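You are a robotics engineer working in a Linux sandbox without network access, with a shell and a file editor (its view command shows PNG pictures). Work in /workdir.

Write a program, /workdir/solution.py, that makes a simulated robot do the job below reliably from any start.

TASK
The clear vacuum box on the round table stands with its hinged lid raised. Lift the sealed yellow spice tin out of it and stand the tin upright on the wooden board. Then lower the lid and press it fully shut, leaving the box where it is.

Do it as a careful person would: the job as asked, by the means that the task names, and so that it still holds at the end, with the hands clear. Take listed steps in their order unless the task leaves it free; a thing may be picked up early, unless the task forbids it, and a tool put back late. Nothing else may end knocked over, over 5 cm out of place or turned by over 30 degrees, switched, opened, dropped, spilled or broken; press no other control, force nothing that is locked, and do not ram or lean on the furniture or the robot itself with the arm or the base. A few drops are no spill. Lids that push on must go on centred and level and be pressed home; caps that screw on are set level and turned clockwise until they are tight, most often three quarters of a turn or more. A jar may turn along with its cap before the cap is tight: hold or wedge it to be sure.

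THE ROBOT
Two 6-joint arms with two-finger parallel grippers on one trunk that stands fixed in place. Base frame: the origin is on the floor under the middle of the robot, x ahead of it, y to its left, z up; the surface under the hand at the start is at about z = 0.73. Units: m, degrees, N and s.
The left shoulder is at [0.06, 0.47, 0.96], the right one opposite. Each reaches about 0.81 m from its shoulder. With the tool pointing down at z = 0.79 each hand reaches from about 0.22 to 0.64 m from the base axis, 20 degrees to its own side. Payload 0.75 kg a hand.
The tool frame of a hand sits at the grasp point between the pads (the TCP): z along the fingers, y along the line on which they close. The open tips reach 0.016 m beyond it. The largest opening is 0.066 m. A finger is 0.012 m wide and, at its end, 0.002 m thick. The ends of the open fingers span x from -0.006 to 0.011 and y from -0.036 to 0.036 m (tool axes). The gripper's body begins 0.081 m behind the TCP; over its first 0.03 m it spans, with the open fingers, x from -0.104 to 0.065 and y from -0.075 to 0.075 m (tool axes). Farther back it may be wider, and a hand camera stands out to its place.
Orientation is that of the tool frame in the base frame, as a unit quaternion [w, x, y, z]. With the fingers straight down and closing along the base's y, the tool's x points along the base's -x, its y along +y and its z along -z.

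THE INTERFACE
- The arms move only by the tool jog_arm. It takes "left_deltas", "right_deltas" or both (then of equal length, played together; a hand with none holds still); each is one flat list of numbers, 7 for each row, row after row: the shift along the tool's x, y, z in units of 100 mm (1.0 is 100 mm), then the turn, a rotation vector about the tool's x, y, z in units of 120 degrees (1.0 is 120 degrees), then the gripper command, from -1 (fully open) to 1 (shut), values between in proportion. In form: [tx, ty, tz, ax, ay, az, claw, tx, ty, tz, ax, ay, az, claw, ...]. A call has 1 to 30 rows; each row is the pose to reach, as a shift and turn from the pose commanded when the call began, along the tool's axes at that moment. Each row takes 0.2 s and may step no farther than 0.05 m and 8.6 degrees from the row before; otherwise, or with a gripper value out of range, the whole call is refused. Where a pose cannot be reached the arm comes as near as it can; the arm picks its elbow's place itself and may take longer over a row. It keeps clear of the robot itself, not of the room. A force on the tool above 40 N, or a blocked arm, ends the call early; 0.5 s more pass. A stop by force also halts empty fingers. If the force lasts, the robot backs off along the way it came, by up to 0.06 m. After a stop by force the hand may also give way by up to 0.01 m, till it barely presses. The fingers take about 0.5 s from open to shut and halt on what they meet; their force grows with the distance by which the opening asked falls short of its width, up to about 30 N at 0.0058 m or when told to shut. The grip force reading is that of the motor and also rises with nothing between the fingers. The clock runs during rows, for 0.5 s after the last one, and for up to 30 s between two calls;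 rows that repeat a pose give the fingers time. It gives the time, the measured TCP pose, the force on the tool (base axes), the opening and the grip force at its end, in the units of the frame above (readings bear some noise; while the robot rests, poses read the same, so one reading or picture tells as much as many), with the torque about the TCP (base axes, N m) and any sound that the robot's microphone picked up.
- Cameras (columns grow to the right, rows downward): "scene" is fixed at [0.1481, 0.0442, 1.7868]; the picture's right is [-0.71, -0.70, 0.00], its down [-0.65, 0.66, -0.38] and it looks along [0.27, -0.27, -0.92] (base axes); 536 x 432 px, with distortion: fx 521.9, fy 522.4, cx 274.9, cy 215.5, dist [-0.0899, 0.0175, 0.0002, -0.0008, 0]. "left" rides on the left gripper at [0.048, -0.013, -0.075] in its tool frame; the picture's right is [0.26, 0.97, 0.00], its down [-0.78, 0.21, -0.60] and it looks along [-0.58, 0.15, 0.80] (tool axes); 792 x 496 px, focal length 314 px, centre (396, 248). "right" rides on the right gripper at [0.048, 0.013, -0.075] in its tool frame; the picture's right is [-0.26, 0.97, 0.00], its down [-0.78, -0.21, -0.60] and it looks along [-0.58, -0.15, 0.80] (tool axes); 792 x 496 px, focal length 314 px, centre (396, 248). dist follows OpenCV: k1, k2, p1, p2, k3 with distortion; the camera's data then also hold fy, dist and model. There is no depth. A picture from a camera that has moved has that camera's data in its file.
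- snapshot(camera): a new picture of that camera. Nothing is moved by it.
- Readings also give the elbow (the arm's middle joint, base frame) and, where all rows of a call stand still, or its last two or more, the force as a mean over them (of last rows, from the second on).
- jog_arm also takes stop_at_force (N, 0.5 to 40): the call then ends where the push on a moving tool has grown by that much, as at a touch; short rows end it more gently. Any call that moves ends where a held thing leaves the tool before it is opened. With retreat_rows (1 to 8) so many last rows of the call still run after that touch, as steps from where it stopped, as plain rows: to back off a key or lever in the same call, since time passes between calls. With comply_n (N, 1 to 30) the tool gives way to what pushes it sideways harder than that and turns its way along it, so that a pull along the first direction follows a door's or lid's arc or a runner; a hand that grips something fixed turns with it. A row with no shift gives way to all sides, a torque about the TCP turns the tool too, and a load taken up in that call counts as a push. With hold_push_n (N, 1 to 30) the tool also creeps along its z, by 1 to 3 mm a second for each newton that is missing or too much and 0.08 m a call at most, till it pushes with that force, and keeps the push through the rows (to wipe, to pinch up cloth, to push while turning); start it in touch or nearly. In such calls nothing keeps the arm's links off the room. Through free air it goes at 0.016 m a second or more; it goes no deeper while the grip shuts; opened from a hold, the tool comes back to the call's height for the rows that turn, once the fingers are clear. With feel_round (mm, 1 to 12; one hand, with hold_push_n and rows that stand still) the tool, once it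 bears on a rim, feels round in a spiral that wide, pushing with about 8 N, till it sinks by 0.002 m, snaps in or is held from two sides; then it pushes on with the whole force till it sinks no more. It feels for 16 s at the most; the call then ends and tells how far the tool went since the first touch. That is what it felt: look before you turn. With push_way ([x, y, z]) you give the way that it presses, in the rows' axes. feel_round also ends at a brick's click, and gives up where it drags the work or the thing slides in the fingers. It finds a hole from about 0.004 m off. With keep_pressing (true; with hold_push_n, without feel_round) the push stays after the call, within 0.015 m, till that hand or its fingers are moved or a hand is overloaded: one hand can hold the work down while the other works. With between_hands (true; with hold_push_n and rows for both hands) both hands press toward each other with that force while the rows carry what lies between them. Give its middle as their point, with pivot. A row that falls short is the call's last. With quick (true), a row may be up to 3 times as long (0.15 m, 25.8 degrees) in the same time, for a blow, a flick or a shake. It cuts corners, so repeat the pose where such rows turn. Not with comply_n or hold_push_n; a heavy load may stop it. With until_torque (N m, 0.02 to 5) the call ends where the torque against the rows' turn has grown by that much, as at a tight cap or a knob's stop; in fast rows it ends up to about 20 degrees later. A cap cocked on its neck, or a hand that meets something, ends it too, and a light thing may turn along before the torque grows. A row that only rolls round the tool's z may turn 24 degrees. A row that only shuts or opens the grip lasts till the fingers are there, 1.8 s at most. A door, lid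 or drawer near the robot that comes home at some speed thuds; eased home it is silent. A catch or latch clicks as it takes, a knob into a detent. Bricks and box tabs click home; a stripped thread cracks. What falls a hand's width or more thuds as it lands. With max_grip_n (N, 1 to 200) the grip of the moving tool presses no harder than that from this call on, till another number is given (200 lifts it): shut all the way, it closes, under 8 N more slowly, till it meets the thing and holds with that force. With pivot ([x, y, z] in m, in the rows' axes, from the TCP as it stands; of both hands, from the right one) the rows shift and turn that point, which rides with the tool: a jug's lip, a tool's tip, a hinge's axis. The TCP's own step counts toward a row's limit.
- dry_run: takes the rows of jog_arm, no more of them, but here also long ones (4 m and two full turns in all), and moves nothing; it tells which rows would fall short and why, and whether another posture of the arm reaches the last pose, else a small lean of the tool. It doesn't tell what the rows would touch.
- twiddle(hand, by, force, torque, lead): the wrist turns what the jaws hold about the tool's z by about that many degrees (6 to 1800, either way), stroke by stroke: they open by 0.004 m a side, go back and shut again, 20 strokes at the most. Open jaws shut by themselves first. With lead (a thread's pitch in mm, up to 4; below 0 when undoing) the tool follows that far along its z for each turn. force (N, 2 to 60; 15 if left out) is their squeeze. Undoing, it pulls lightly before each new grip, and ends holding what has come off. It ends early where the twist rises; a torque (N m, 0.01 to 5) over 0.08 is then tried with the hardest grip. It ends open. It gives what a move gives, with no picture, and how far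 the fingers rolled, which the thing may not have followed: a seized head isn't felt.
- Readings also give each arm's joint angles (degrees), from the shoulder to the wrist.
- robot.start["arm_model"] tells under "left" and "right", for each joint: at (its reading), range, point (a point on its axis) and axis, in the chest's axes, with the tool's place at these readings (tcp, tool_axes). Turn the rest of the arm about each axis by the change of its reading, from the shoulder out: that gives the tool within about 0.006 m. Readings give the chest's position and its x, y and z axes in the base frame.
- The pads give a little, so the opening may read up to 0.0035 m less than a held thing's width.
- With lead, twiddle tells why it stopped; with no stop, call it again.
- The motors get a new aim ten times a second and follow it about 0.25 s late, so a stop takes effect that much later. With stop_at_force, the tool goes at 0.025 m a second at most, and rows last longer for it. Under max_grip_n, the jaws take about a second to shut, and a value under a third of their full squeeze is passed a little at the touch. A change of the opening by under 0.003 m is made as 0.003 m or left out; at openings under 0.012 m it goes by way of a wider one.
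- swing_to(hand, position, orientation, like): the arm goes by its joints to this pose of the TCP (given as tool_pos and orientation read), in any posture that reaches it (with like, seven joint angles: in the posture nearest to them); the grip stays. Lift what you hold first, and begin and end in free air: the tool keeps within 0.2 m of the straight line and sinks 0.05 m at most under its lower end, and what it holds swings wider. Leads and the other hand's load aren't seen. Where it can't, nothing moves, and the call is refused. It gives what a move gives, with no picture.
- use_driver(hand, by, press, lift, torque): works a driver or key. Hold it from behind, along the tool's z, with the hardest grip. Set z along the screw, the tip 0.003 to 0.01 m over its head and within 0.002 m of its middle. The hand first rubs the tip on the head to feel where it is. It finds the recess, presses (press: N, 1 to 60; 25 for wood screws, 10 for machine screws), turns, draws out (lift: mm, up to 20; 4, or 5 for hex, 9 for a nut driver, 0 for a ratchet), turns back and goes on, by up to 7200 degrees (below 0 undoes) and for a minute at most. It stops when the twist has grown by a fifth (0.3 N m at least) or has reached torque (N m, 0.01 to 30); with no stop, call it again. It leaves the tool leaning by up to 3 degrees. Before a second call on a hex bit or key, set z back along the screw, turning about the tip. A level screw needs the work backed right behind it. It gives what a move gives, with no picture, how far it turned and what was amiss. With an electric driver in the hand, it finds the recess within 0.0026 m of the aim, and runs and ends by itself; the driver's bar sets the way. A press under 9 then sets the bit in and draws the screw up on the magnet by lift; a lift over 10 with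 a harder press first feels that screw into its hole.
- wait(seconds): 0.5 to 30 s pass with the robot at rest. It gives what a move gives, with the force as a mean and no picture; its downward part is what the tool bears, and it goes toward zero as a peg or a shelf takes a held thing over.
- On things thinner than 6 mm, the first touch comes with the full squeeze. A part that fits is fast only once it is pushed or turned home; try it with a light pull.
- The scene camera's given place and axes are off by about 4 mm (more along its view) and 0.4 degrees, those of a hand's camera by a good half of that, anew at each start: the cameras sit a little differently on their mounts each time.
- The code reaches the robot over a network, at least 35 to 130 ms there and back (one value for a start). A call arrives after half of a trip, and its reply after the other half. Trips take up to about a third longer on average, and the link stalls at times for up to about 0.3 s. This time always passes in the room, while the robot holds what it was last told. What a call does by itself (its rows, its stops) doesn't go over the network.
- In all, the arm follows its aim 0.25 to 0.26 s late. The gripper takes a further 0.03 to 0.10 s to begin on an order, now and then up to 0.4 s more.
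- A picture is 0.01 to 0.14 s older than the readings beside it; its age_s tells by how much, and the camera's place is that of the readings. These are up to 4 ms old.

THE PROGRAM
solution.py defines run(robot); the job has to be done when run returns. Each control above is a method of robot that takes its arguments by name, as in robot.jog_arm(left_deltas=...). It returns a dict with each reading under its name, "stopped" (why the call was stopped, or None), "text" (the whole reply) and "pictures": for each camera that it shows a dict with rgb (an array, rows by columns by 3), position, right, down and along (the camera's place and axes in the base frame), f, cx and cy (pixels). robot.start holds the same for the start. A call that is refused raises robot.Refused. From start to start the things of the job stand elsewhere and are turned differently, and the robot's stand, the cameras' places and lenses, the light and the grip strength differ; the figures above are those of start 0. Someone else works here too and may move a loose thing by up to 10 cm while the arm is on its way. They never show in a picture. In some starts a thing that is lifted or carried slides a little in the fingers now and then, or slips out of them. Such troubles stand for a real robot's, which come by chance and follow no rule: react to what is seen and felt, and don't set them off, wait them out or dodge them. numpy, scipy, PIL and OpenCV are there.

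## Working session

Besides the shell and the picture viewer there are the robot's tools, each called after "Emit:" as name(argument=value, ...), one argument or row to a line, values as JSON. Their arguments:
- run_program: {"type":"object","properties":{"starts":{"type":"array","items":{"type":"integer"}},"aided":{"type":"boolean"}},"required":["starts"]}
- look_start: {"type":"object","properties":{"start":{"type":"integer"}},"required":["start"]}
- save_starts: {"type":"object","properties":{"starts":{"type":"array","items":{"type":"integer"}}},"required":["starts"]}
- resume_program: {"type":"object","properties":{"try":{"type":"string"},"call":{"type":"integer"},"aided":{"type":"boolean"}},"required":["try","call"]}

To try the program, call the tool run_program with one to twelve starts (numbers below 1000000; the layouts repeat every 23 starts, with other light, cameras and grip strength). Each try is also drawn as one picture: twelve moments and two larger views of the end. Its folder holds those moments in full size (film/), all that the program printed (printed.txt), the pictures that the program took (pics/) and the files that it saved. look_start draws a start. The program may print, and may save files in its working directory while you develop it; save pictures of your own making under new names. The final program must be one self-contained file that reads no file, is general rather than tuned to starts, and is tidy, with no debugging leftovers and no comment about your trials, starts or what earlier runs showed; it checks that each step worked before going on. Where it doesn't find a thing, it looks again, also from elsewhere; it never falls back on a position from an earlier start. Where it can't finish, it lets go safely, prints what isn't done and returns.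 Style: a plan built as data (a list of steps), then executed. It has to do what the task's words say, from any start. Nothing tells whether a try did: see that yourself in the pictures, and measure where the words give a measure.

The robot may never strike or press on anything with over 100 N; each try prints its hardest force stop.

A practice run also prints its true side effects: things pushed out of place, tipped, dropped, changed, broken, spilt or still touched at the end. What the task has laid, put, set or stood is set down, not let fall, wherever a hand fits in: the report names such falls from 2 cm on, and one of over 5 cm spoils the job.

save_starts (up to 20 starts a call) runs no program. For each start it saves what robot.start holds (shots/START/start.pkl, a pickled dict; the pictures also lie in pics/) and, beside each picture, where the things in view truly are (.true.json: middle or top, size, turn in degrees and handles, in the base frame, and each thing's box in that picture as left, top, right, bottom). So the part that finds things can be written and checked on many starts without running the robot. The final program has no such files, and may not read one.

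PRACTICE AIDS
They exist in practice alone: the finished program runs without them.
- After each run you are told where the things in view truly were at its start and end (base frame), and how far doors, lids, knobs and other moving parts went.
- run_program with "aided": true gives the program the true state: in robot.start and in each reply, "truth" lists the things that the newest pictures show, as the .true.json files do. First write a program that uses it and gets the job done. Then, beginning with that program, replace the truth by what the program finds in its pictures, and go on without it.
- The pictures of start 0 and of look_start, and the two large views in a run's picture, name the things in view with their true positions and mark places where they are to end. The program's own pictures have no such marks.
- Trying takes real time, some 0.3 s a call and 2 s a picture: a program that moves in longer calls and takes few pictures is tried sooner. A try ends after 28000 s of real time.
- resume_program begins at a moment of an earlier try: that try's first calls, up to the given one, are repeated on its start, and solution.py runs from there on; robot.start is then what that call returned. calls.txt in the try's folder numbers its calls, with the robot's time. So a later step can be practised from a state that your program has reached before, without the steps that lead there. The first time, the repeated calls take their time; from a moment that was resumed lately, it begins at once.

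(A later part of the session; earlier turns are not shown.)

```bash
cd /workdir && ls && wc -l src/*.py && cat src/a_geo.py src/b_arm.py
```

```text
dbg.py
dev.py
e1.py
env.py
kin0.py
lib0.py
mk.sh
mont.py
new_reg.py
new_see.py
pics
runs
shots
show.py
solution.py
src
src_v1
start0
t1.py
t10.py
t11.py
t12.py
t13.py
t14.py
t15.py
t16.py
t17.py
t18.py
t19.py
t2.py
t20.py
t21.py
t22.py
t23.py
t24.py
t25.py
t26.py
t27.py
t28.py
t29.py
t3.py
t4.py
t5.py
t6.py
t7.py
t8.py
t9.py
tab.py
v
wrap.py
  273 src/a_geo.py
  142 src/b_arm.py
  419 src/c_see.py
  226 src/d_plan.py
  387 src/e_job.py
 1447 total
"""Take the spice tin out of the vacuum box, stand it on the board, and press the lid shut.

Lengths are in metres, angles in degrees and forces in newtons, in the robot's base frame.
"""
import re
from dataclasses import dataclass, replace
from functools import cached_property
from itertools import product

import cv2
import numpy as np
from scipy.optimize import least_squares
from scipy.spatial.transform import Rotation

HANDS = ("left", "right")
UP = np.array([0.0, 0.0, 1.0])
TABLE_Z = 0.73


class Trouble(Exception):
    """A step went wrong; the message says how."""


class Stopped(Trouble):
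    """The robot ended a move early."""


# ---------------------------------------------------------------- geometry

def turn(axis, degrees):
    """Rotation matrix, or a stack of them, about the axis 'x', 'y' or 'z'."""
    angle = np.radians(np.asarray(degrees, float))
    i, j, k = {"x": (1, 2, 0), "y": (2, 0, 1), "z": (0, 1, 2)}[axis]
    matrix = np.zeros(angle.shape + (3, 3))
    matrix[..., k, k] = 1
    matrix[..., i, i] = matrix[..., j, j] = np.cos(angle)
    matrix[..., j, i], matrix[..., i, j] = np.sin(angle), -np.sin(angle)
    return matrix


def rotation_vector(matrix):
    return Rotation.from_matrix(matrix).as_rotvec(degrees=True)


def rotation_matrix(vector):
    return Rotation.from_rotvec(vector, degrees=True).as_matrix()


def transposed(matrices):
    return np.swapaxes(matrices, -1, -2)


def norm(vectors):
    return np.linalg.norm(vectors, axis=-1)


def ramp(values, low, high):
    return np.clip((values - low) / (high - low), 0, 1)


def swing(first, second):
    """The least rotation that takes one direction into the other."""
    return Rotation.align_vectors([second], [first])[0].as_matrix()


def tool_axes(heading, tilt, roll=0.0, lean=0.0):
    """Fingers pointing down, tilted towards the heading; without roll and lean, they close level."""
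    return turn("z", heading) @ turn("x", lean) @ turn("y", 180 - np.asarray(tilt, float)) @ turn("z", roll)


@dataclass
class Block:
    """A cuboid that spans low..high in the frame given by origin and axes."""
    origin: np.ndarray
    axes: np.ndarray
    low: tuple
    high: tuple

    def corners(self):
        return self.origin + np.array(list(product(*zip(self.low, self.high)))) @ self.axes.T

    def distance(self, points):
        local = (points - self.origin) @ self.axes
        beyond = np.maximum(self.low - local, local - self.high)
        return norm(np.maximum(beyond, 0)) + np.minimum(beyond.max(-1), 0)


# ---------------------------------------------------------------- the things of the job

@dataclass
class Box:
    """The vacuum box. Its x runs from its middle to the hinge, its y along the hinge."""
    foot: np.ndarray
    heading: float
    lid_angle: float = 90.0

    FLOOR = 0.006

    @property
    def axes(self):
        return turn("z", self.heading)

    def lid_frame(self):
        """Origin on the hinge, -x towards the tab, z out of the lid's outer face."""
        return self.foot + self.axes @ [0.075, 0, 0.092], self.axes @ turn("y", self.lid_angle)

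    def parts(self):
        body, lid = (self.foot, self.axes), self.lid_frame()
        return {
            "tub": Block(*body, (-0.068, -0.085, 0), (0.068, 0.085, 0.076)),
            "base": Block(*body, (-0.075, -0.09, 0), (0.075, 0.09, 0.006)),
            "gauge": Block(*body, (-0.07, -0.14, 0.001), (-0.05, -0.085, 0.07)),
            "lid": Block(*lid, (-0.1485, -0.088, -0.0145), (-0.003, 0.088, -0.0005)),
            "tab": Block(*lid, (-0.174, -0.02, -0.011), (-0.1485, 0.02, -0.003)),
            "pump": Block(*lid, (-0.083, 0.022, 0), (-0.047, 0.058, 0.054)),
            "key": Block(*lid, (-0.113, -0.058, 0), (-0.097, -0.042, 0.007)),
        }

    def solids(self):
        """The parts as a hand meets them, with the tub hollow."""
        parts = self.parts()
        tub = parts.pop("tub")
        for axis, side in product((0, 1), (0, 1)):
            low, high = list(tub.low), list(tub.high)
            if side:
                low[axis] = high[axis] - 0.005
            else:
                high[axis] = low[axis] + 0.005
            parts[f"wall{axis}{side}"] = replace(tub, low=tuple(low), high=tuple(high))
        return parts

    def holds(self, point):
        local = (point - self.foot) @ self.axes
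        return abs(local[0]) < 0.075 and abs(local[1]) < 0.09


@dataclass
class Board:
    foot: np.ndarray
    heading: float

    HALF_LENGTH, HALF_WIDTH, HEIGHT = 0.09, 0.05, 0.012

    def block(self):
        return Block(self.foot, turn("z", self.heading), (-self.HALF_LENGTH, -self.HALF_WIDTH, 0),
                     (self.HALF_LENGTH, self.HALF_WIDTH, self.HEIGHT))

    def inset(self, points):
        """How far the points lie inside the board's outline."""
        local = np.abs((points - self.foot) @ turn("z", self.heading))
        return np.minimum(self.HALF_LENGTH - local[..., 0], self.HALF_WIDTH - local[..., 1])


@dataclass(eq=False)
class Tin:
    """The spice tin; the z of its axes runs from its foot to its cap."""
    middle: np.ndarray
    axes: np.ndarray

    RADIUS, HEIGHT, CAP = 0.026, 0.07, 0.012

    @classmethod
    def resting(cls, spot, heading=0.0, tilt=0.0):
        """The tin on a level surface over that spot, its cap tilted towards the heading."""
        axes = turn("z", heading) @ turn("y", tilt)
        return cls(spot + (cls.RADIUS * abs(axes[2, 0]) + cls.HEIGHT / 2 * abs(axes[2, 2])) * UP, axes)

    @property
    def axis(self):
        return self.axes[:, 2]

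    @property
    def tilt(self):
        return np.degrees(np.arccos(np.clip(self.axis[2], -1, 1)))

    def points(self, angle, height, radius=RADIUS):
        """Points at these angles (radians) round the axis and heights over the middle."""
        angle, height, radius = np.broadcast_arrays(angle, height, radius)
        return self.middle + np.stack([radius * np.cos(angle), radius * np.sin(angle), height], -1) @ self.axes.T

    def rims(self, inset=0.0):
        """Points round both ends, that far inside the tin."""
        ends = (self.HEIGHT / 2 - inset) * np.array([[-1], [1]])
        return self.points(np.arange(10) * np.pi / 5, ends, self.RADIUS - inset).reshape(-1, 3)

    def block(self):
        half = np.array([self.RADIUS, self.RADIUS, self.HEIGHT / 2])
        return Block(self.middle, self.axes, tuple(-half), tuple(half))


TABLE = Block(np.zeros(3), np.eye(3), (-2, -2, 0), (2, 2, TABLE_Z))
UNSEEN = Block(np.zeros(3), np.eye(3), (0.25, -1, 0), (1, 1, TABLE_Z + 0.29))   # where things may stand
PLATFORM = Block(np.zeros(3), np.eye(3), (-0.25, -0.6, 0.78), (0.182, 0.6, 0.835))


# ---------------------------------------------------------------- the arm's shape

def hand_spheres(opening):
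    """Spheres (x, y, z, radius in the tool frame) that fill the hand, from the fingertips backwards."""
    finger = [(0.001, 0.007, 0.001, 0.014, 0.002), (0.0, 0.008, 0.003, 0.007, 0.003),
              (-0.001, 0.009, 0.005, -0.001, 0.004), (-0.005, 0.011, 0.008, -0.011, 0.005),
              (-0.009, 0.012, 0.011, -0.024, 0.008), (-0.016, 0.016, 0.015, -0.044, 0.012),
              (-0.009, 0.009, 0.017, -0.063, 0.013)]
    one_side = [(x, opening / 2 + y, z, radius) for *both_x, y, z, radius in finger for x in both_x] + [
        (0.009, 0.063, -0.085, 0.015), (-0.009, 0.063, -0.085, 0.015), (0.009, 0.025, -0.085, 0.015),
        (-0.009, 0.025, -0.085, 0.015), (0.052, 0.013, -0.078, 0.012), (0.030, 0.013, -0.083, 0.008),
        (-0.097, 0.013, -0.105, 0.011), (-0.105, 0.013, -0.116, 0.011), (-0.073, 0.012, -0.122, 0.014)]
    spheres = [(x, side * y, z, radius) for x, y, z, radius in one_side for side in (1, -1)]
    return np.array(spheres + [(-0.012, 0, -0.115, 0.032), (0, 0, -0.16, 0.042), (0, 0, -0.2, 0.042)])


class Linkage:
    """Kinematics of one arm. Joints: waist, shoulder, elbow, forearm roll, wrist bend, wrist roll.

    The hand truly lies by `shift` and `twist` off the pose that the joints' readings give.
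    """
    UPPER, FORE, HAND, ELBOW_OFFSET = 0.30594, 0.3, 0.2, 11.31
    LOW = np.array([-110, -70, 30, -160, 10, -169])
    HIGH = np.array([110, 67, 150, 160, 121, 169])

    def __init__(self, model, chest):
        self.shoulder = np.add(model["point"][1], chest)
        self.side = model["axis"][0][2]
        self.shift, self.twist = np.zeros(3), np.eye(3)

    def from_reading(self, angles):
        return np.delete(angles, 2) * [self.side, 1, 1, self.side, 1, self.side]

    def chain(self, joints):
        """Elbow, wrist, TCP and tool axes, as the robot reckons them."""
        q = np.moveaxis(joints, -1, 0)
        waist = turn("z", q[0])
        elbow = self.shoulder + self.UPPER * (waist @ turn("y", q[1] + self.ELBOW_OFFSET))[..., 2]
        forearm = waist @ turn("y", q[1] + q[2])
        wrist = elbow + self.FORE * forearm[..., 2]
        axes = forearm @ turn("z", q[3]) @ turn("y", q[4]) @ turn("z", q[5])
        return elbow, wrist, wrist + self.HAND * axes[..., 2], axes

    def pose(self, joints):
        position, axes = self.chain(joints)[2:]
        return position + self.shift, self.twist @ axes

    def joints(self, position, axes):
        """Elbow-up joint angles; a pose out of reach gives a straight elbow, which slack() rejects."""
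        axes = self.twist.T @ axes
        wrist = position - self.shift - self.HAND * axes[..., 2] - self.shoulder
        span = norm(wrist)

        def angle(a, b, opposite):
            return np.degrees(np.arccos(np.clip((a * a + b * b - opposite ** 2) / (2 * a * b), -1, 1)))

        waist = np.degrees(np.arctan2(wrist[..., 1], wrist[..., 0]))
        upper = np.degrees(np.arccos(wrist[..., 2] / span)) - angle(span, self.UPPER, self.FORE)
        bend = 180 - angle(self.UPPER, self.FORE, span)
        m = transposed(turn("z", waist) @ turn("y", upper + bend)) @ axes
        wrist_angles = np.degrees([np.arctan2(m[..., 1, 2], m[..., 0, 2]),
                                   np.arccos(np.clip(m[..., 2, 2], -1, 1)),
                                   np.arctan2(m[..., 2, 1], -m[..., 2, 0])])
        return np.stack([waist, upper - self.ELBOW_OFFSET, bend + self.ELBOW_OFFSET, *wrist_angles], -1)

    def slack(self, joints):
        """Degrees left to the nearest end of the joints' comfortable ranges."""
        return np.minimum(joints - self.LOW, self.HIGH - joints).min(-1)

    def clearance(self, joints, spheres, blocks):
        """Least distance of the given spheres on the hand, and of the forearm, from the blocks."""
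        elbow, wrist, position, axes = self.chain(joints)
        points = position[..., None, :] + self.shift + spheres[:, :3] @ transposed(self.twist @ axes)
        along = np.array([[0.2], [0.4], [0.7], [1.0]])
        forearm = wrist[..., None, :] + along * (elbow - wrist)[..., None, :]
        points = np.concatenate([points, forearm], -2)
        radii = np.r_[spheres[:, 3], 0.05, 0.045, 0.04, 0.04]
        return np.min([(block.distance(points) - radii).min(-1) for block in blocks], 0)


# ---------------------------------------------------------------- moving an arm

OPEN, SHUT = -1.0, 1.0
FULL_OPENING = 0.066


class Arm(Linkage):
    """One arm. It keeps track of the commanded joints and leads them by the joints' sag and friction."""
    PARKED = np.array([-35.0, -28, 100, 0, 105, 0])

    def __init__(self, robot, hand):
        super().__init__(robot.start["arm_model"][hand], robot.start["chest position"])
        self.robot, self.hand = robot, hand
        self.parked = self.PARKED * [self.side, 1, 1, 1, 1, 1]
        self.grip = OPEN
        self.way_out = None     # the shift that takes the hand out of a tight place
        self.shunned = []       # postures in which something went wrong
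        self.heard_click = False
        self.take_readings(robot.start)
        self.aim = self.now
        self.trim = np.zeros(6)
        self.mount_error, self.mount_rating = np.zeros(3), 0.8

    def take_readings(self, reply):
        self.reply = reply
        self.now = self.from_reading(reply[f"{self.hand}_joint angles"])
        self.position = self.shift + reply[f"{self.hand}_tool_pos"]
        self.axes = self.twist @ Rotation.from_quat(np.roll(reply[f"{self.hand}_orientation"], -1)).as_matrix()
        self.force = np.array(reply[f"{self.hand}_ft_force"])
        self.opening = reply[f"{self.hand}_opening"]
        self.heard_click |= bool(re.search(r"^heard:.*click", reply["text"], re.MULTILINE))

    def correct(self, motion):
        """Take in that the hand truly lies by this motion off where it was believed to be."""
        self.shift = self.shift + motion.point(self.position) - self.position
        self.twist = motion.axes @ self.twist
        self.take_readings(self.reply)

    def give(self, joints):
        """Degrees by which a joint's command must lead it: against gravity, and against friction."""
        upper = np.sin(np.radians(joints[1] + self.ELBOW_OFFSET))
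        fore = np.sin(np.radians(joints[1] + joints[2]))
        sag = np.array([0, -1.02 * upper - 0.95 * fore, -0.3 * fore, 0, -0.1, 0])
        friction = np.array([0.15, abs(0.24 + 0.52 * upper + 0.66 * fore), 0.47 * fore, 0.2, 0.2, 0.2])
        return sag + self.trim, friction

    def anchor(self):
        """Command the present pose outright, so that the command that rows start from is known."""
        self.trim = np.zeros(6)
        self.aim = self.now + self.give(self.now)[0]
        position, axes = self.chain(self.aim)[2:]
        try:
            self.take_readings(self.robot.swing_to(
                hand=self.hand, position=position.tolist(),
                orientation=np.roll(Rotation.from_matrix(axes).as_quat(), 1).tolist(),
                like=self.reply[f"{self.hand}_joint angles"]))
        except self.robot.Refused as refusal:
            print(f"The {self.hand} arm could not be anchored: {refusal}")

    def send(self, aims):
        """Command the joint angles as rows."""
        rows, last = [], self.aim
        for aim in aims:
            count = int(np.ceil(self.stride(last, aim, 0.04, 7.0))) or 1
            rows += list(np.linspace(last, aim, count + 1)[1:])
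            last = aim
        for first in range(0, len(rows), 30):
            chunk = np.array(rows[first:first + 30])
            start, start_axes = self.chain(self.aim)[2:]
            positions, axes = self.chain(chunk)[2:]
            deltas = np.c_[(positions - start) @ start_axes / 0.1, rotation_vector(start_axes.T @ axes) / 120,
                           np.full(len(chunk), self.grip)]
            self.take_readings(self.robot.jog_arm(**{f"{self.hand}_deltas": deltas.ravel().tolist()}))
            self.aim = chunk[-1]
            if self.reply["stopped"]:
                reason = self.reply["stopped"]
                if "force" in reason:
                    self.shunned.append(self.now)
                self.anchor()
                raise Stopped(reason)

    def stride(self, first, second, length, angle):
        """The way between two postures, counted in steps of that length or angle."""
        (p, a), (q, b) = self.pose(first), self.pose(second)
        return max(norm(q - p) / length, norm(rotation_vector(a.T @ b)) / angle, np.abs(second - first).max() / angle)

    def follow(self, postures, step=0.025, free=True):
        """Go through closely spaced postures, at up to that step a row, easing in and out."""
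        postures = np.vstack([self.now, postures])
        way = np.r_[0, np.cumsum([self.stride(a, b, step, 240 * step) for a, b in zip(postures, postures[1:])])]
        time = np.linspace(0, 1, int(1.25 * way[-1]) + 2)
        eased = way[-1] * (time + time * time * (3 - 2 * time)) / 2
        postures = np.array([np.interp(eased, way, joint) for joint in postures.T]).T
        aims = []
        for before, posture in zip(postures, postures[1:]):
            sag, friction = self.give(posture)
            sense = np.tanh((posture - before) / 0.06)
            aims.append(posture + sag + sense * friction)
        self.send(aims)
        if free:
            self.trim += np.clip(0.7 * (postures[-1] - self.now) * np.abs(sense), -0.6, 0.6)

    def line(self, position, axes):
        """Postures along the straight line from here to that pose."""
        share = np.linspace(0, 1, 13)[1:, None]
        twist = rotation_vector(self.axes.T @ axes)
        postures = self.joints(self.position + share * (position - self.position),
                               self.axes @ rotation_matrix(share * twist))
        if self.slack(postures).min() < -5:
            raise Trouble(f"the {self.hand} arm cannot reach {position.round(3)}")
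        return postures

    def glide(self, position, axes, within=1.0):
        """Move in a straight line through free air, and correct till the TCP reads within that distance."""
        for _ in range(4):
            self.follow(self.line(position, axes), 0.012)
            if norm(self.position - position) < within:
                break

    def press(self, position, axes):
        """Head for a pose that may lie beyond a touch; returns how far the TCP stays above it."""
        self.follow(self.line(position, axes), 0.006, free=False)
        return self.position[2] - position[2]

    def withdraw(self):
        way_out, self.way_out = self.way_out, None
        if way_out is not None:
            self.glide(self.position + way_out, self.axes)

    def relax(self):
        """Stop pushing, whichever way the arm was last driven."""
        self.send([self.now + self.give(self.now)[0]])

    def set_grip(self, grip):
        self.grip = grip
        self.send([self.aim] * 4)

    def open(self):
        if self.grip != OPEN:
            self.set_grip(OPEN)
```

```bash
cd /workdir && cat src/c_see.py
```

```text
# ---------------------------------------------------------------- pictures

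# Colours are taken as logarithms of ratios, which do not depend on how bright the light is.
CLOTH = np.array([0.38, 0.25])              # the table cloth's red over green, and green over blue, roughly
PALE, COOL = (-1, 1, 0), (-1.3, 0, 0.6)     # weights on red, green and blue that mark the box, and the fingers
NUDGE = 0.001                               # a second point this far along an edge gives the edge's direction


@dataclass
class Motion:
    """A turn about a pivot, then a shift."""
    pivot: np.ndarray
    axes: np.ndarray
    shift: np.ndarray

    @classmethod
    def of(cls, pivot, amounts):
        """From a rotation vector and a shift, six numbers in all."""
        return cls(pivot, rotation_matrix(amounts[:3]), amounts[3:])

    @property
    def amounts(self):
        return np.r_[rotation_vector(self.axes), self.shift]

    def point(self, points):
        return (points - self.pivot) @ self.axes.T + self.pivot + self.shift

    def inverse(self):
        return Motion(self.pivot + self.shift, self.axes.T, -self.shift)


class View:
    """A picture and its camera. Outlines are arrays of (point, point just beyond) pairs."""

    def __init__(self, picture):
        self.position = np.array(picture["position"])
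        self.axes = np.array([picture["right"], picture["down"], picture["along"]]).T
        self.focal = np.array([picture["f"], picture.get("fy", picture["f"])])
        self.centre = np.array([picture["cx"], picture["cy"]])
        self.distortion = np.array(picture.get("dist", np.zeros(5)), float)
        self.log = np.log(picture["rgb"].astype(np.float32) + 8)
        self.open = np.ones(self.log.shape[:2], np.float32)     # 0 where the view is blocked
        self.shades, self.fields = {}, {}

    def move(self, motion):
        self.position, self.axes = motion.point(self.position), motion.axes @ self.axes

    def project(self, points):
        local = (points - self.position) @ self.axes
        depth = np.maximum(local[..., 2], 0.005)
        x, y = local[..., 0] / depth, local[..., 1] / depth
        k1, k2, p1, p2, k3 = self.distortion
        r2 = np.minimum(x * x + y * y, 2)
        gain = 1 + r2 * (k1 + r2 * (k2 + r2 * k3))
        return np.stack([x * gain + 2 * p1 * x * y + p2 * (r2 + 2 * x * x),
                         y * gain + 2 * p2 * x * y + p1 * (r2 + 2 * y * y)], -1) * self.focal + self.centre

    def pixels(self, point, length):
        """How many pixels that length covers at the point."""
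        return length * self.focal[0] / max((point - self.position) @ self.axes[:, 2], 0.02)

    @staticmethod
    def sample(image, pixels):
        flat = pixels.reshape(-1, pixels.shape[-2], 2).astype(np.float32)
        return cv2.remap(image, flat, None, cv2.INTER_LINEAR).reshape(pixels.shape[:-1] + image.shape[2:])

    def flatten(self, image, height, cell=0.005):
        """The image laid out on a level plane in front of the robot, and the points of that plane."""
        x, y = np.meshgrid(np.arange(0.1, 0.95, cell), np.arange(-0.7, 0.7, cell))
        points = np.stack([x, y, np.full_like(x, height)], -1)
        return self.sample(image, self.project(points)), points

    def cover(self, points, margin):
        """Mark what lies behind the hull of these points as hidden."""
        hull = cv2.convexHull(self.project(points).round().astype(np.int32))
        cv2.fillConvexPoly(self.open, hull, 0)
        cv2.polylines(self.open, [hull], True, 0, 2 * margin + 1)

    def shade(self, weights, blur):
        """The picture's colours mixed with these weights; with None, all three."""
        if (weights, blur) not in self.shades:
            image = self.log if weights is None else self.log @ np.float32(weights)
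            self.shades[weights, blur] = cv2.GaussianBlur(image, (0, 0), blur)
        return self.shades[weights, blur]

    @cached_property
    def tints(self):
        """By how much each pixel is redder, warmer and lighter than the table cloth."""
        red, green, blue = np.moveaxis(self.shade(None, 1.2), -1, 0)
        image = np.dstack([red - green, green - blue, green])
        flat, points = self.flatten(np.dstack([image, self.open]), TABLE_Z)
        near = norm(points[..., :2] - [0.45, -0.1]) < 0.3
        cloth = flat[near & (flat[..., 3] > 0.99) & (norm(flat[..., :2] - CLOTH) < 0.16), :3]
        usual = np.median(cloth, 0) if len(cloth) > 50 else np.r_[CLOTH, np.median(green)]
        return np.moveaxis(image - np.float32(usual), -1, 0)

    @cached_property
    def yellow(self):
        red, warm, _ = self.tints
        return ramp(warm - np.clip(0.33 + 1.1 * red, 0.05, 0.42), 0, 0.15) * ramp(red, -0.45, -0.37)

    def edges(self, weights, blur, contrast):
        """The way the shade rises at each pixel; with None for weights, the doubled angle of any edge."""
        key = weights, blur, contrast
        if key not in self.fields:
            dx, dy = (cv2.Sobel(self.shade(weights, blur), cv2.CV_32F, *order) * (2.5 * blur / 8)
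                      for order in ((1, 0), (0, 1)))
            if weights is None:
                field = np.dstack([(dx * dx - dy * dy).mean(2), 2 * (dx * dy).mean(2)])
                field = cv2.GaussianBlur(field, (0, 0), blur)
                self.fields[key] = field / (norm(field)[..., None] + contrast ** 2)
            else:
                self.fields[key] = np.dstack([dx, dy]) / np.sqrt(dx * dx + dy * dy + contrast ** 2)[..., None]
        return self.fields[key]

    def trace(self, outline):
        """An outline's pixels and its unit normals there, pointing inwards."""
        pixels = self.project(outline)
        along = pixels[..., 1, :] - pixels[..., 0, :]
        along /= norm(along)[..., None] + 1e-9
        return pixels[..., 0, :], np.stack([along[..., 1], -along[..., 0]], -1)

    def rate(self, outlines, weights, blur, contrast=0.08):
        """How well each outline follows edges in the picture, up to 1.

        With colour weights, that shade must be higher inside; with None, any edge counts.
        """
        pixels, normals = self.trace(outlines)
        field, seen = self.sample(self.edges(weights, blur, contrast), pixels), self.sample(self.open, pixels)
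        x, y = normals[..., 0], normals[..., 1]
        if weights is None:
            match = field[..., 0] * (x * x - y * y) + field[..., 1] * 2 * x * y
        else:
            match = (field[..., 0] * x + field[..., 1] * y) ** 3
        return (match * seen).sum(-1) / np.maximum(seen.sum(-1), 0.5 * seen.shape[-1])

    def fit(self, outline, weights, pivot, doubt, spans, start=(0,) * 6):
        """The rigid motion about the pivot that lays the outline on the edges within each span of pixels.

        `doubt` gives the expected size of the three turns and three shifts; 0 holds one fixed.
        """
        x = np.array(start, float)
        for span in spans:
            image = self.shade(weights, max(0.8, round(span / 6, 1)))
            pixels, normals = self.trace(Motion.of(pivot, x * doubt).point(outline))
            offsets = np.linspace(-span, span, 41)
            probes = pixels[:, None] + offsets[:, None] * normals[:, None]
            rise = np.gradient(self.sample(image, probes), axis=1)
            rise = norm(rise) if weights is None else np.maximum(rise, 0)
            rise = rise * (1 - 0.5 * (offsets / span) ** 2)
            peak = rise.argmax(1)
            strength = rise.max(1) * (self.sample(self.open, probes).min(1) > 0.99) * (peak % 40 > 0)
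            if np.count_nonzero(strength) < 12:
                break
            trust = np.sqrt(np.minimum(strength / np.median(strength[strength > 0]), 1))
            found = probes[np.arange(len(peak)), peak]

            def misses(x):
                miss = ((self.project(Motion.of(pivot, x * doubt).point(outline[:, 0])) - found) * normals).sum(-1)
                return np.r_[trust * np.arcsinh(miss / (0.2 * span)) * 0.7, x]

            x = least_squares(misses, x, loss="soft_l1", max_nfev=12).x
        return Motion.of(pivot, x * doubt)

    def blobs(self, image, height, size, count):
        """Spots on the table over which the image has, at that height, its strongest patches of that size."""
        flat, points = self.flatten(image * self.open, TABLE_Z + height)
        sigma = size / 0.005 / 3
        response = cv2.GaussianBlur(flat, (0, 0), sigma) - 0.7 * cv2.GaussianBlur(flat, (0, 0), 2.5 * sigma)
        peaks = (response == cv2.dilate(response, np.ones((int(2 * sigma) + 1,) * 2))) & (response > 0.02)
        return points[peaks][np.argsort(-response[peaks])[:count]] - height * UP


def edge(first, second, spacing):
    """Outline of a straight edge."""
    length = norm(second - first)
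    count = max(int(length / spacing), 1)
    points = first + ((np.arange(count) + 0.5) / count)[:, None] * (second - first)
    return np.stack([points, points + (second - first) * NUDGE / length], 1)


def shifts(reach, step):
    """Level shifts on a grid."""
    ticks = np.arange(-reach, reach + step / 2, step)
    return np.array([(x, y, 0) for x in ticks for y in ticks])


def best(rated, count=None):
    """Of tuples that begin with a rating, the best one, or a list of so many."""
    ranked = sorted(rated, key=lambda entry: -entry[0])
    return ranked[:count] if count else (ranked or [(0, None)])[0]


# ---------------------------------------------------------------- the cameras

# In the tool frame: the hull of a finger from its pad outwards, and the open tips as the left camera sees them.
FINGER_HULL = np.array([(0.01, 0, 0.017), (-0.001, -0.001, 0.017), (0.022, 0.026, -0.04), (0.028, 0, -0.045),
                        (-0.017, 0, -0.045), (-0.017, 0.028, -0.045), (-0.02, 0.005, -0.075), (0.015, 0.03, -0.065)])
FINGER_EDGES = np.array([
    [(0.0139, -0.0469, -0.01), (0.0092, -0.0331, 0.016), (0, -0.0325, 0.016), (-0.0054, -0.0335, -0.018)],
    [(-0.0091, 0.0335, -0.0151), (-0.0007, 0.0328, 0.016), (0.0084, 0.0336, 0.016), (0.0122, 0.0464, -0.007)]])


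def scene_view(robot, arms):
    """A new view of the scene camera, with the arms and their platform hidden."""
    view = View(robot.snapshot(camera="scene")["pictures"]["scene"])
    view.cover(PLATFORM.corners(), 3)
    cube = np.array(list(product((-1, 1), repeat=3))) * 0.85
    for arm in arms:
        elbow, wrist, position, axes = arm.chain(arm.now)
        for ends in ((arm.shoulder, elbow), (elbow, wrist), (wrist, position - 0.1 * axes[:, 2])):
            view.cover((np.array(ends)[:, None] + 0.04 * cube).reshape(-1, 3), 2)
        for *centre, radius in hand_spheres(arm.opening):
            view.cover(position + axes @ centre + (radius + 0.012) * cube, 2)
    return view


def finger_outline(arm):
    """The edges that the hand's camera sees at the tips of the open fingers."""
    chains = arm.position + (FINGER_EDGES * [1, -arm.side, 1]) @ arm.axes.T
    outline = np.concatenate([edge(a, b, 0.0012) for chain in chains for a, b in zip(chain, chain[1:])])
    return outline if arm.side > 0 else outline[:, ::-1]


def hand_view(arm):
    """A new view of the hand's camera, set right on its mount by the fingertips, with those hidden."""
    arm.take_readings(arm.robot.wait(seconds=0.5))
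    view = View(arm.robot.snapshot(camera=arm.hand)["pictures"][arm.hand])
    view.move(Motion(arm.position - arm.shift, arm.twist, arm.shift))
    if arm.opening > FULL_OPENING - 0.001:
        outline = finger_outline(arm)
        error = view.fit(outline, COOL, view.position, (0.2, 0.2, 0.2, 0.003, 0.003, 0.003), (16, 10, 5, 3))
        rating = view.rate(error.point(outline), COOL, 1.5)
        if rating > arm.mount_rating:
            arm.mount_error, arm.mount_rating = (error.point(arm.position) - arm.position) @ arm.axes, rating
    view.position = view.position - arm.axes @ arm.mount_error
    for side in (1, -1):
        finger = (FINGER_HULL + [0, arm.opening / 2, 0]) * [1, side, 1]
        view.cover(arm.position + finger @ arm.axes.T, 4)
    return view


# ---------------------------------------------------------------- finding the box

POSE_DOUBT = np.array([3, 3, 3, 0.009, 0.009, 0.005])   # how far a hand may be turned and shifted against the box


def box_outline(view, box, spacing, rounding=0.002):
    """Outline of the box's large parts taken together, as the camera sees them."""
    cores = [replace(part, low=np.add(part.low, rounding), high=np.subtract(part.high, rounding)).corners()
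             for name, part in box.parts().items() if name not in ("pump", "key")]
    rings = [core[cv2.convexHull(view.project(core).astype(np.float32), clockwise=True, returnPoints=False)[:, 0]]
             for core in cores]
    pieces = []
    for ring in (ring for ring in rings if len(ring) > 2):
        outline = np.concatenate([edge(a, b, spacing) for a, b in zip(ring, np.roll(ring, -1, 0))])
        outward = np.cross(outline[:, 0] - view.position, outline[:, 1] - outline[:, 0])
        outline += (rounding * outward / norm(outward)[:, None])[:, None]
        free = (outline[:, 0] - view.position) @ view.axes[:, 2] > 0.04
        for other in rings:
            if other is not ring:
                polygon = view.project(other).astype(np.float32)
                near = -view.pixels(outline[0, 0], 2 * rounding)
                free &= [cv2.pointPolygonTest(polygon, pixel, True) < near for pixel in view.project(outline[:, 0])]
        pieces.append(outline[free])
    return np.concatenate(pieces)


def find_box(view, lid_angles):
    """The box, anywhere on the table and with its lid at one of these angles, and its rating."""
    red, _, light = view.tints
    grid, rough, fine = shifts(0.072, 0.012), [], []
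    for spot in view.blobs(ramp(-red, 0, 0.3) * (light > -0.05), 0.08, 0.18, 3):
        blur = round(view.pixels(spot, 0.006), 1)
        for heading, angle in product(range(-180, 180, 12), lid_angles):
            ratings = view.rate(box_outline(view, Box(spot, heading, angle), 0.02) + grid[:, None, None], PALE, blur)
            rough.append((ratings.max(), Box(spot + grid[ratings.argmax()], heading, angle), blur))
    for _, box, blur in best(rough, 5 * len(lid_angles)):
        for span in (3.3 * blur, 1.3 * blur):
            motion = view.fit(box_outline(view, box, 0.008), PALE, box.foot, (0, 0, 10, 0.02, 0.02, 0),
                              (span, 0.7 * span))
            box = replace(box, foot=motion.point(box.foot), heading=box.heading + motion.amounts[2])
        fine.append((view.rate(box_outline(view, box, 0.008), PALE, blur / 2), box))
    return best(fine)


def register(view, box, pivot, doubt):
    """How well the box fits the view, and the motion of the camera that this takes."""
    def rate(outlines, blur):
        return (view.rate(outlines, PALE, blur) + view.rate(outlines, None, blur)) / 2

    draws = np.random.default_rng(0).normal(size=(5000, 6))
    turns, moves = rotation_matrix((draws * doubt)[:, :3]), (draws * doubt)[:, None, None, 3:]
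    outlines = (box_outline(view, box, 0.008) - pivot) @ transposed(turns)[:, None] + pivot + moves
    rough = rate(outlines, 4) - 0.003 * norm(draws) ** 2
    outline, fine = box_outline(view, box, 0.003), []
    for draw in draws[np.argsort(-rough)[:6]]:
        motion = view.fit(outline, PALE, pivot, doubt, (14, 10, 7, 4), draw)
        fine.append((rate(motion.point(outline), 2) - 0.002 * norm(motion.amounts / doubt) ** 2, motion.inverse()))
    return best(fine)


def read_lid(view, box, pivot):
    """The lid's angle; other angles than the expected one are tried only if that fits poorly."""
    def rated(angles):
        return [(register(view, replace(box, lid_angle=angle), pivot, POSE_DOUBT)[0], angle) for angle in angles]

    ratings = rated([box.lid_angle])
    if ratings[0][0] < 0.72:
        ratings += rated(range(0, 91, 15))
        ratings += rated(np.clip(best(ratings)[1] + np.array([-5, 5]), 0, 90))
    return best(ratings)[1]


# ---------------------------------------------------------------- finding the board

def find_board(view, expected=None, cell=0.003):
    """The share of the board that is seen as wood, and the board; what is hidden is taken to lie as expected."""
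    red, warm, _ = view.tints
    shown = view.open * (1 - view.yellow)
    wood = shown * ramp(warm, 0.06, 0.17) * ramp(red, -0.12, -0.04)
    flat, points = view.flatten(np.dstack([wood, shown]), TABLE_Z + Board.HEIGHT, cell)
    ticks = np.arange(-42, 43) * cell
    offsets = np.stack(np.broadcast_arrays(ticks, ticks[:, None], 0), -1)
    first, surprise = 0, 0
    if expected:
        first, surprise = expected.heading, 0.8 * norm(points[..., :2] - expected.foot[:2])
    options = []
    for angle in np.arange(-90, 90, 3.0):
        inset = Board(np.zeros(3), first + angle).inset(offsets)
        inside, around = ramp(inset, -cell / 2, cell / 2), (inset < -0.008) & (inset > -0.025)
        shares = cv2.filter2D(flat[..., 0], -1, 2 * inside - around) - cv2.filter2D(flat[..., 1], -1, inside)
        shares /= inside.sum()
        merits = shares - surprise - (0.001 * abs(angle) if expected else 0)
        peak = np.unravel_index(merits.argmax(), merits.shape)
        options.append((merits[peak], shares[peak], Board(points[peak] - Board.HEIGHT * UP, first + angle)))
    return best(options)[1:]


# ---------------------------------------------------------------- finding the tin

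# How the tin can come to rest other than standing: heading, tilt, and how much more evidence that needs.
FALLEN = [(0, 180, 0.1)] + [(heading, tilt, odds) for tilt, odds in ((90, 0.03), (55, 0.12), (125, 0.12))
                            for heading in range(0, 360, 15)]
SUPPORT_Z = TABLE_Z + 0.006     # within a few millimetres of the table, the tub's floor and the board


def tin_outline(view, tin, spacing):
    """The rims and flanks of the tin that the camera sees."""
    half = tin.HEIGHT / 2
    x, y, level = (view.position - tin.middle) @ tin.axes
    front, shoulder = np.arctan2(y, x), np.arccos(min(tin.RADIUS / np.hypot(x, y), 1))
    slant = np.sin(shoulder) * np.hypot(x, y) / norm([x, y, level]) + 0.01
    pieces = [edge(*tin.points(front + side, [-half, half]), spacing / slant) for side in (shoulder, -shoulder)]
    for height, whole in ((half, level > half), (-half, level < -half), (half - tin.CAP, False)):
        arc, density = (np.pi, 1) if whole else (shoulder, min(3 * slant, 1))
        angles = front + np.arange(-arc, arc, spacing / tin.RADIUS / density)
        pieces.append(tin.points(angles[:, None] + [0, NUDGE / tin.RADIUS], height))
    return np.concatenate(pieces)


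def tin_paint(view, tin):
    """Visible points on the tin, their shares of its picture, and their paint: 1 yellow, 0 label, -1 cap."""
    angle, height = np.meshgrid(np.arange(14) * np.pi / 7, np.arange(-0.03, 0.035, 0.01))
    points, normals = tin.points(angle, height), tin.points(angle, 0, 1) - tin.middle
    paint = np.broadcast_to(np.array([1, 0, 0, 0, 1, 1, -1])[:, None], angle.shape)
    for end in (1, -1):
        points = np.r_[points, tin.points(angle[:2], end * tin.HEIGHT / 2, [[0.012], [0.021]])]
        normals = np.r_[normals, np.broadcast_to(0.65 * end * tin.axis, (2, 14, 3))]
        paint = np.r_[paint, np.full((2, 14), -end)]
    sight = view.position - points
    shares = (normals * sight).sum(-1) / norm(sight) / 30
    return points[shares > 0], shares[shares > 0], paint[shares > 0]


def slide_tin(view, tin, grid, spacing, softness):
    """Rating and tin at the shift of the grid where its edges and its paint fit the view best."""
    blur = max(round(view.pixels(tin.middle, softness), 1), 0.8)
    ratings = view.rate(tin_outline(view, tin, spacing) + grid[:, None, None], None, blur, 0.03)
    points, shares, paint = tin_paint(view, tin)
    pixels = view.project(points + grid[:, None])
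    fits = view.sample(view.yellow, pixels) * np.where(paint < 0, -1, 1) - 0.25 * (paint > 0)
    ratings += (view.sample(view.open, pixels) * fits) @ shares
    return ratings.max(), replace(tin, middle=tin.middle + grid[ratings.argmax()])


def follow_tin(view, tin, reach):
    """The tin, within that reach of where it was and turned little, and its rating."""
    grid = np.concatenate([shifts(reach, 0.002) + height * UP for height in (-0.008, -0.004, 0, 0.004, 0.008)])
    _, tin = slide_tin(view, tin, grid, 0.007, 0.0011)
    unit, turns = max(view.pixels(tin.middle, 0.0011), 0.8), 3 if tin.tilt < 1 else 8
    for spans in ((5 * unit, 4 * unit), (3 * unit, 1.5 * unit + 1)):
        motion = view.fit(tin_outline(view, tin, 0.002), None, tin.middle, (turns,) * 3 + (0.004,) * 3, spans)
        tin = Tin(motion.point(tin.middle), motion.axes @ tin.axes)
    rating, _ = slide_tin(view, tin, np.zeros((1, 3)), 0.003, 0.00055)
    return rating, tin if tin.tilt > 8 else Tin(tin.middle + 0.025 * (tin.axis - UP), np.eye(3))


def find_tin(view, spot, reach):
    """The tin, standing or fallen within reach of that spot, and its rating."""
    def guess(heading, tilt, odds):
        tin = Tin.resting(np.r_[spot[:2], SUPPORT_Z], heading, tilt)
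        rating, tin = slide_tin(view, tin, shifts(reach, 0.005 if tilt % 180 else 0.0025), 0.007, 0.0014)
        return rating - odds, tin, odds

    options = []
    for _, tin, odds in [guess(0, 0, 0), *best([guess(*attitude) for attitude in FALLEN], 4)]:
        rating, tin = follow_tin(view, tin, 0.006)
        options.append((rating - odds, tin))
    return best(options)


def search_tin(view, box, last):
    """The tin, in the tub or wherever there is yellow, and its rating, which falls with the way from its last place."""
    patches = view.blobs(view.yellow * ramp(view.tints[1], 0.3, 0.5), 0.03, 0.05, 3)
    finds = [find_tin(view, box.foot, 0.06)] + [find_tin(view, spot, 0.04) for spot in patches]
    return best((rating - 0.5 * max(norm((tin.middle - last)[:2]) - 0.15, 0), tin) for rating, tin in finds)
```

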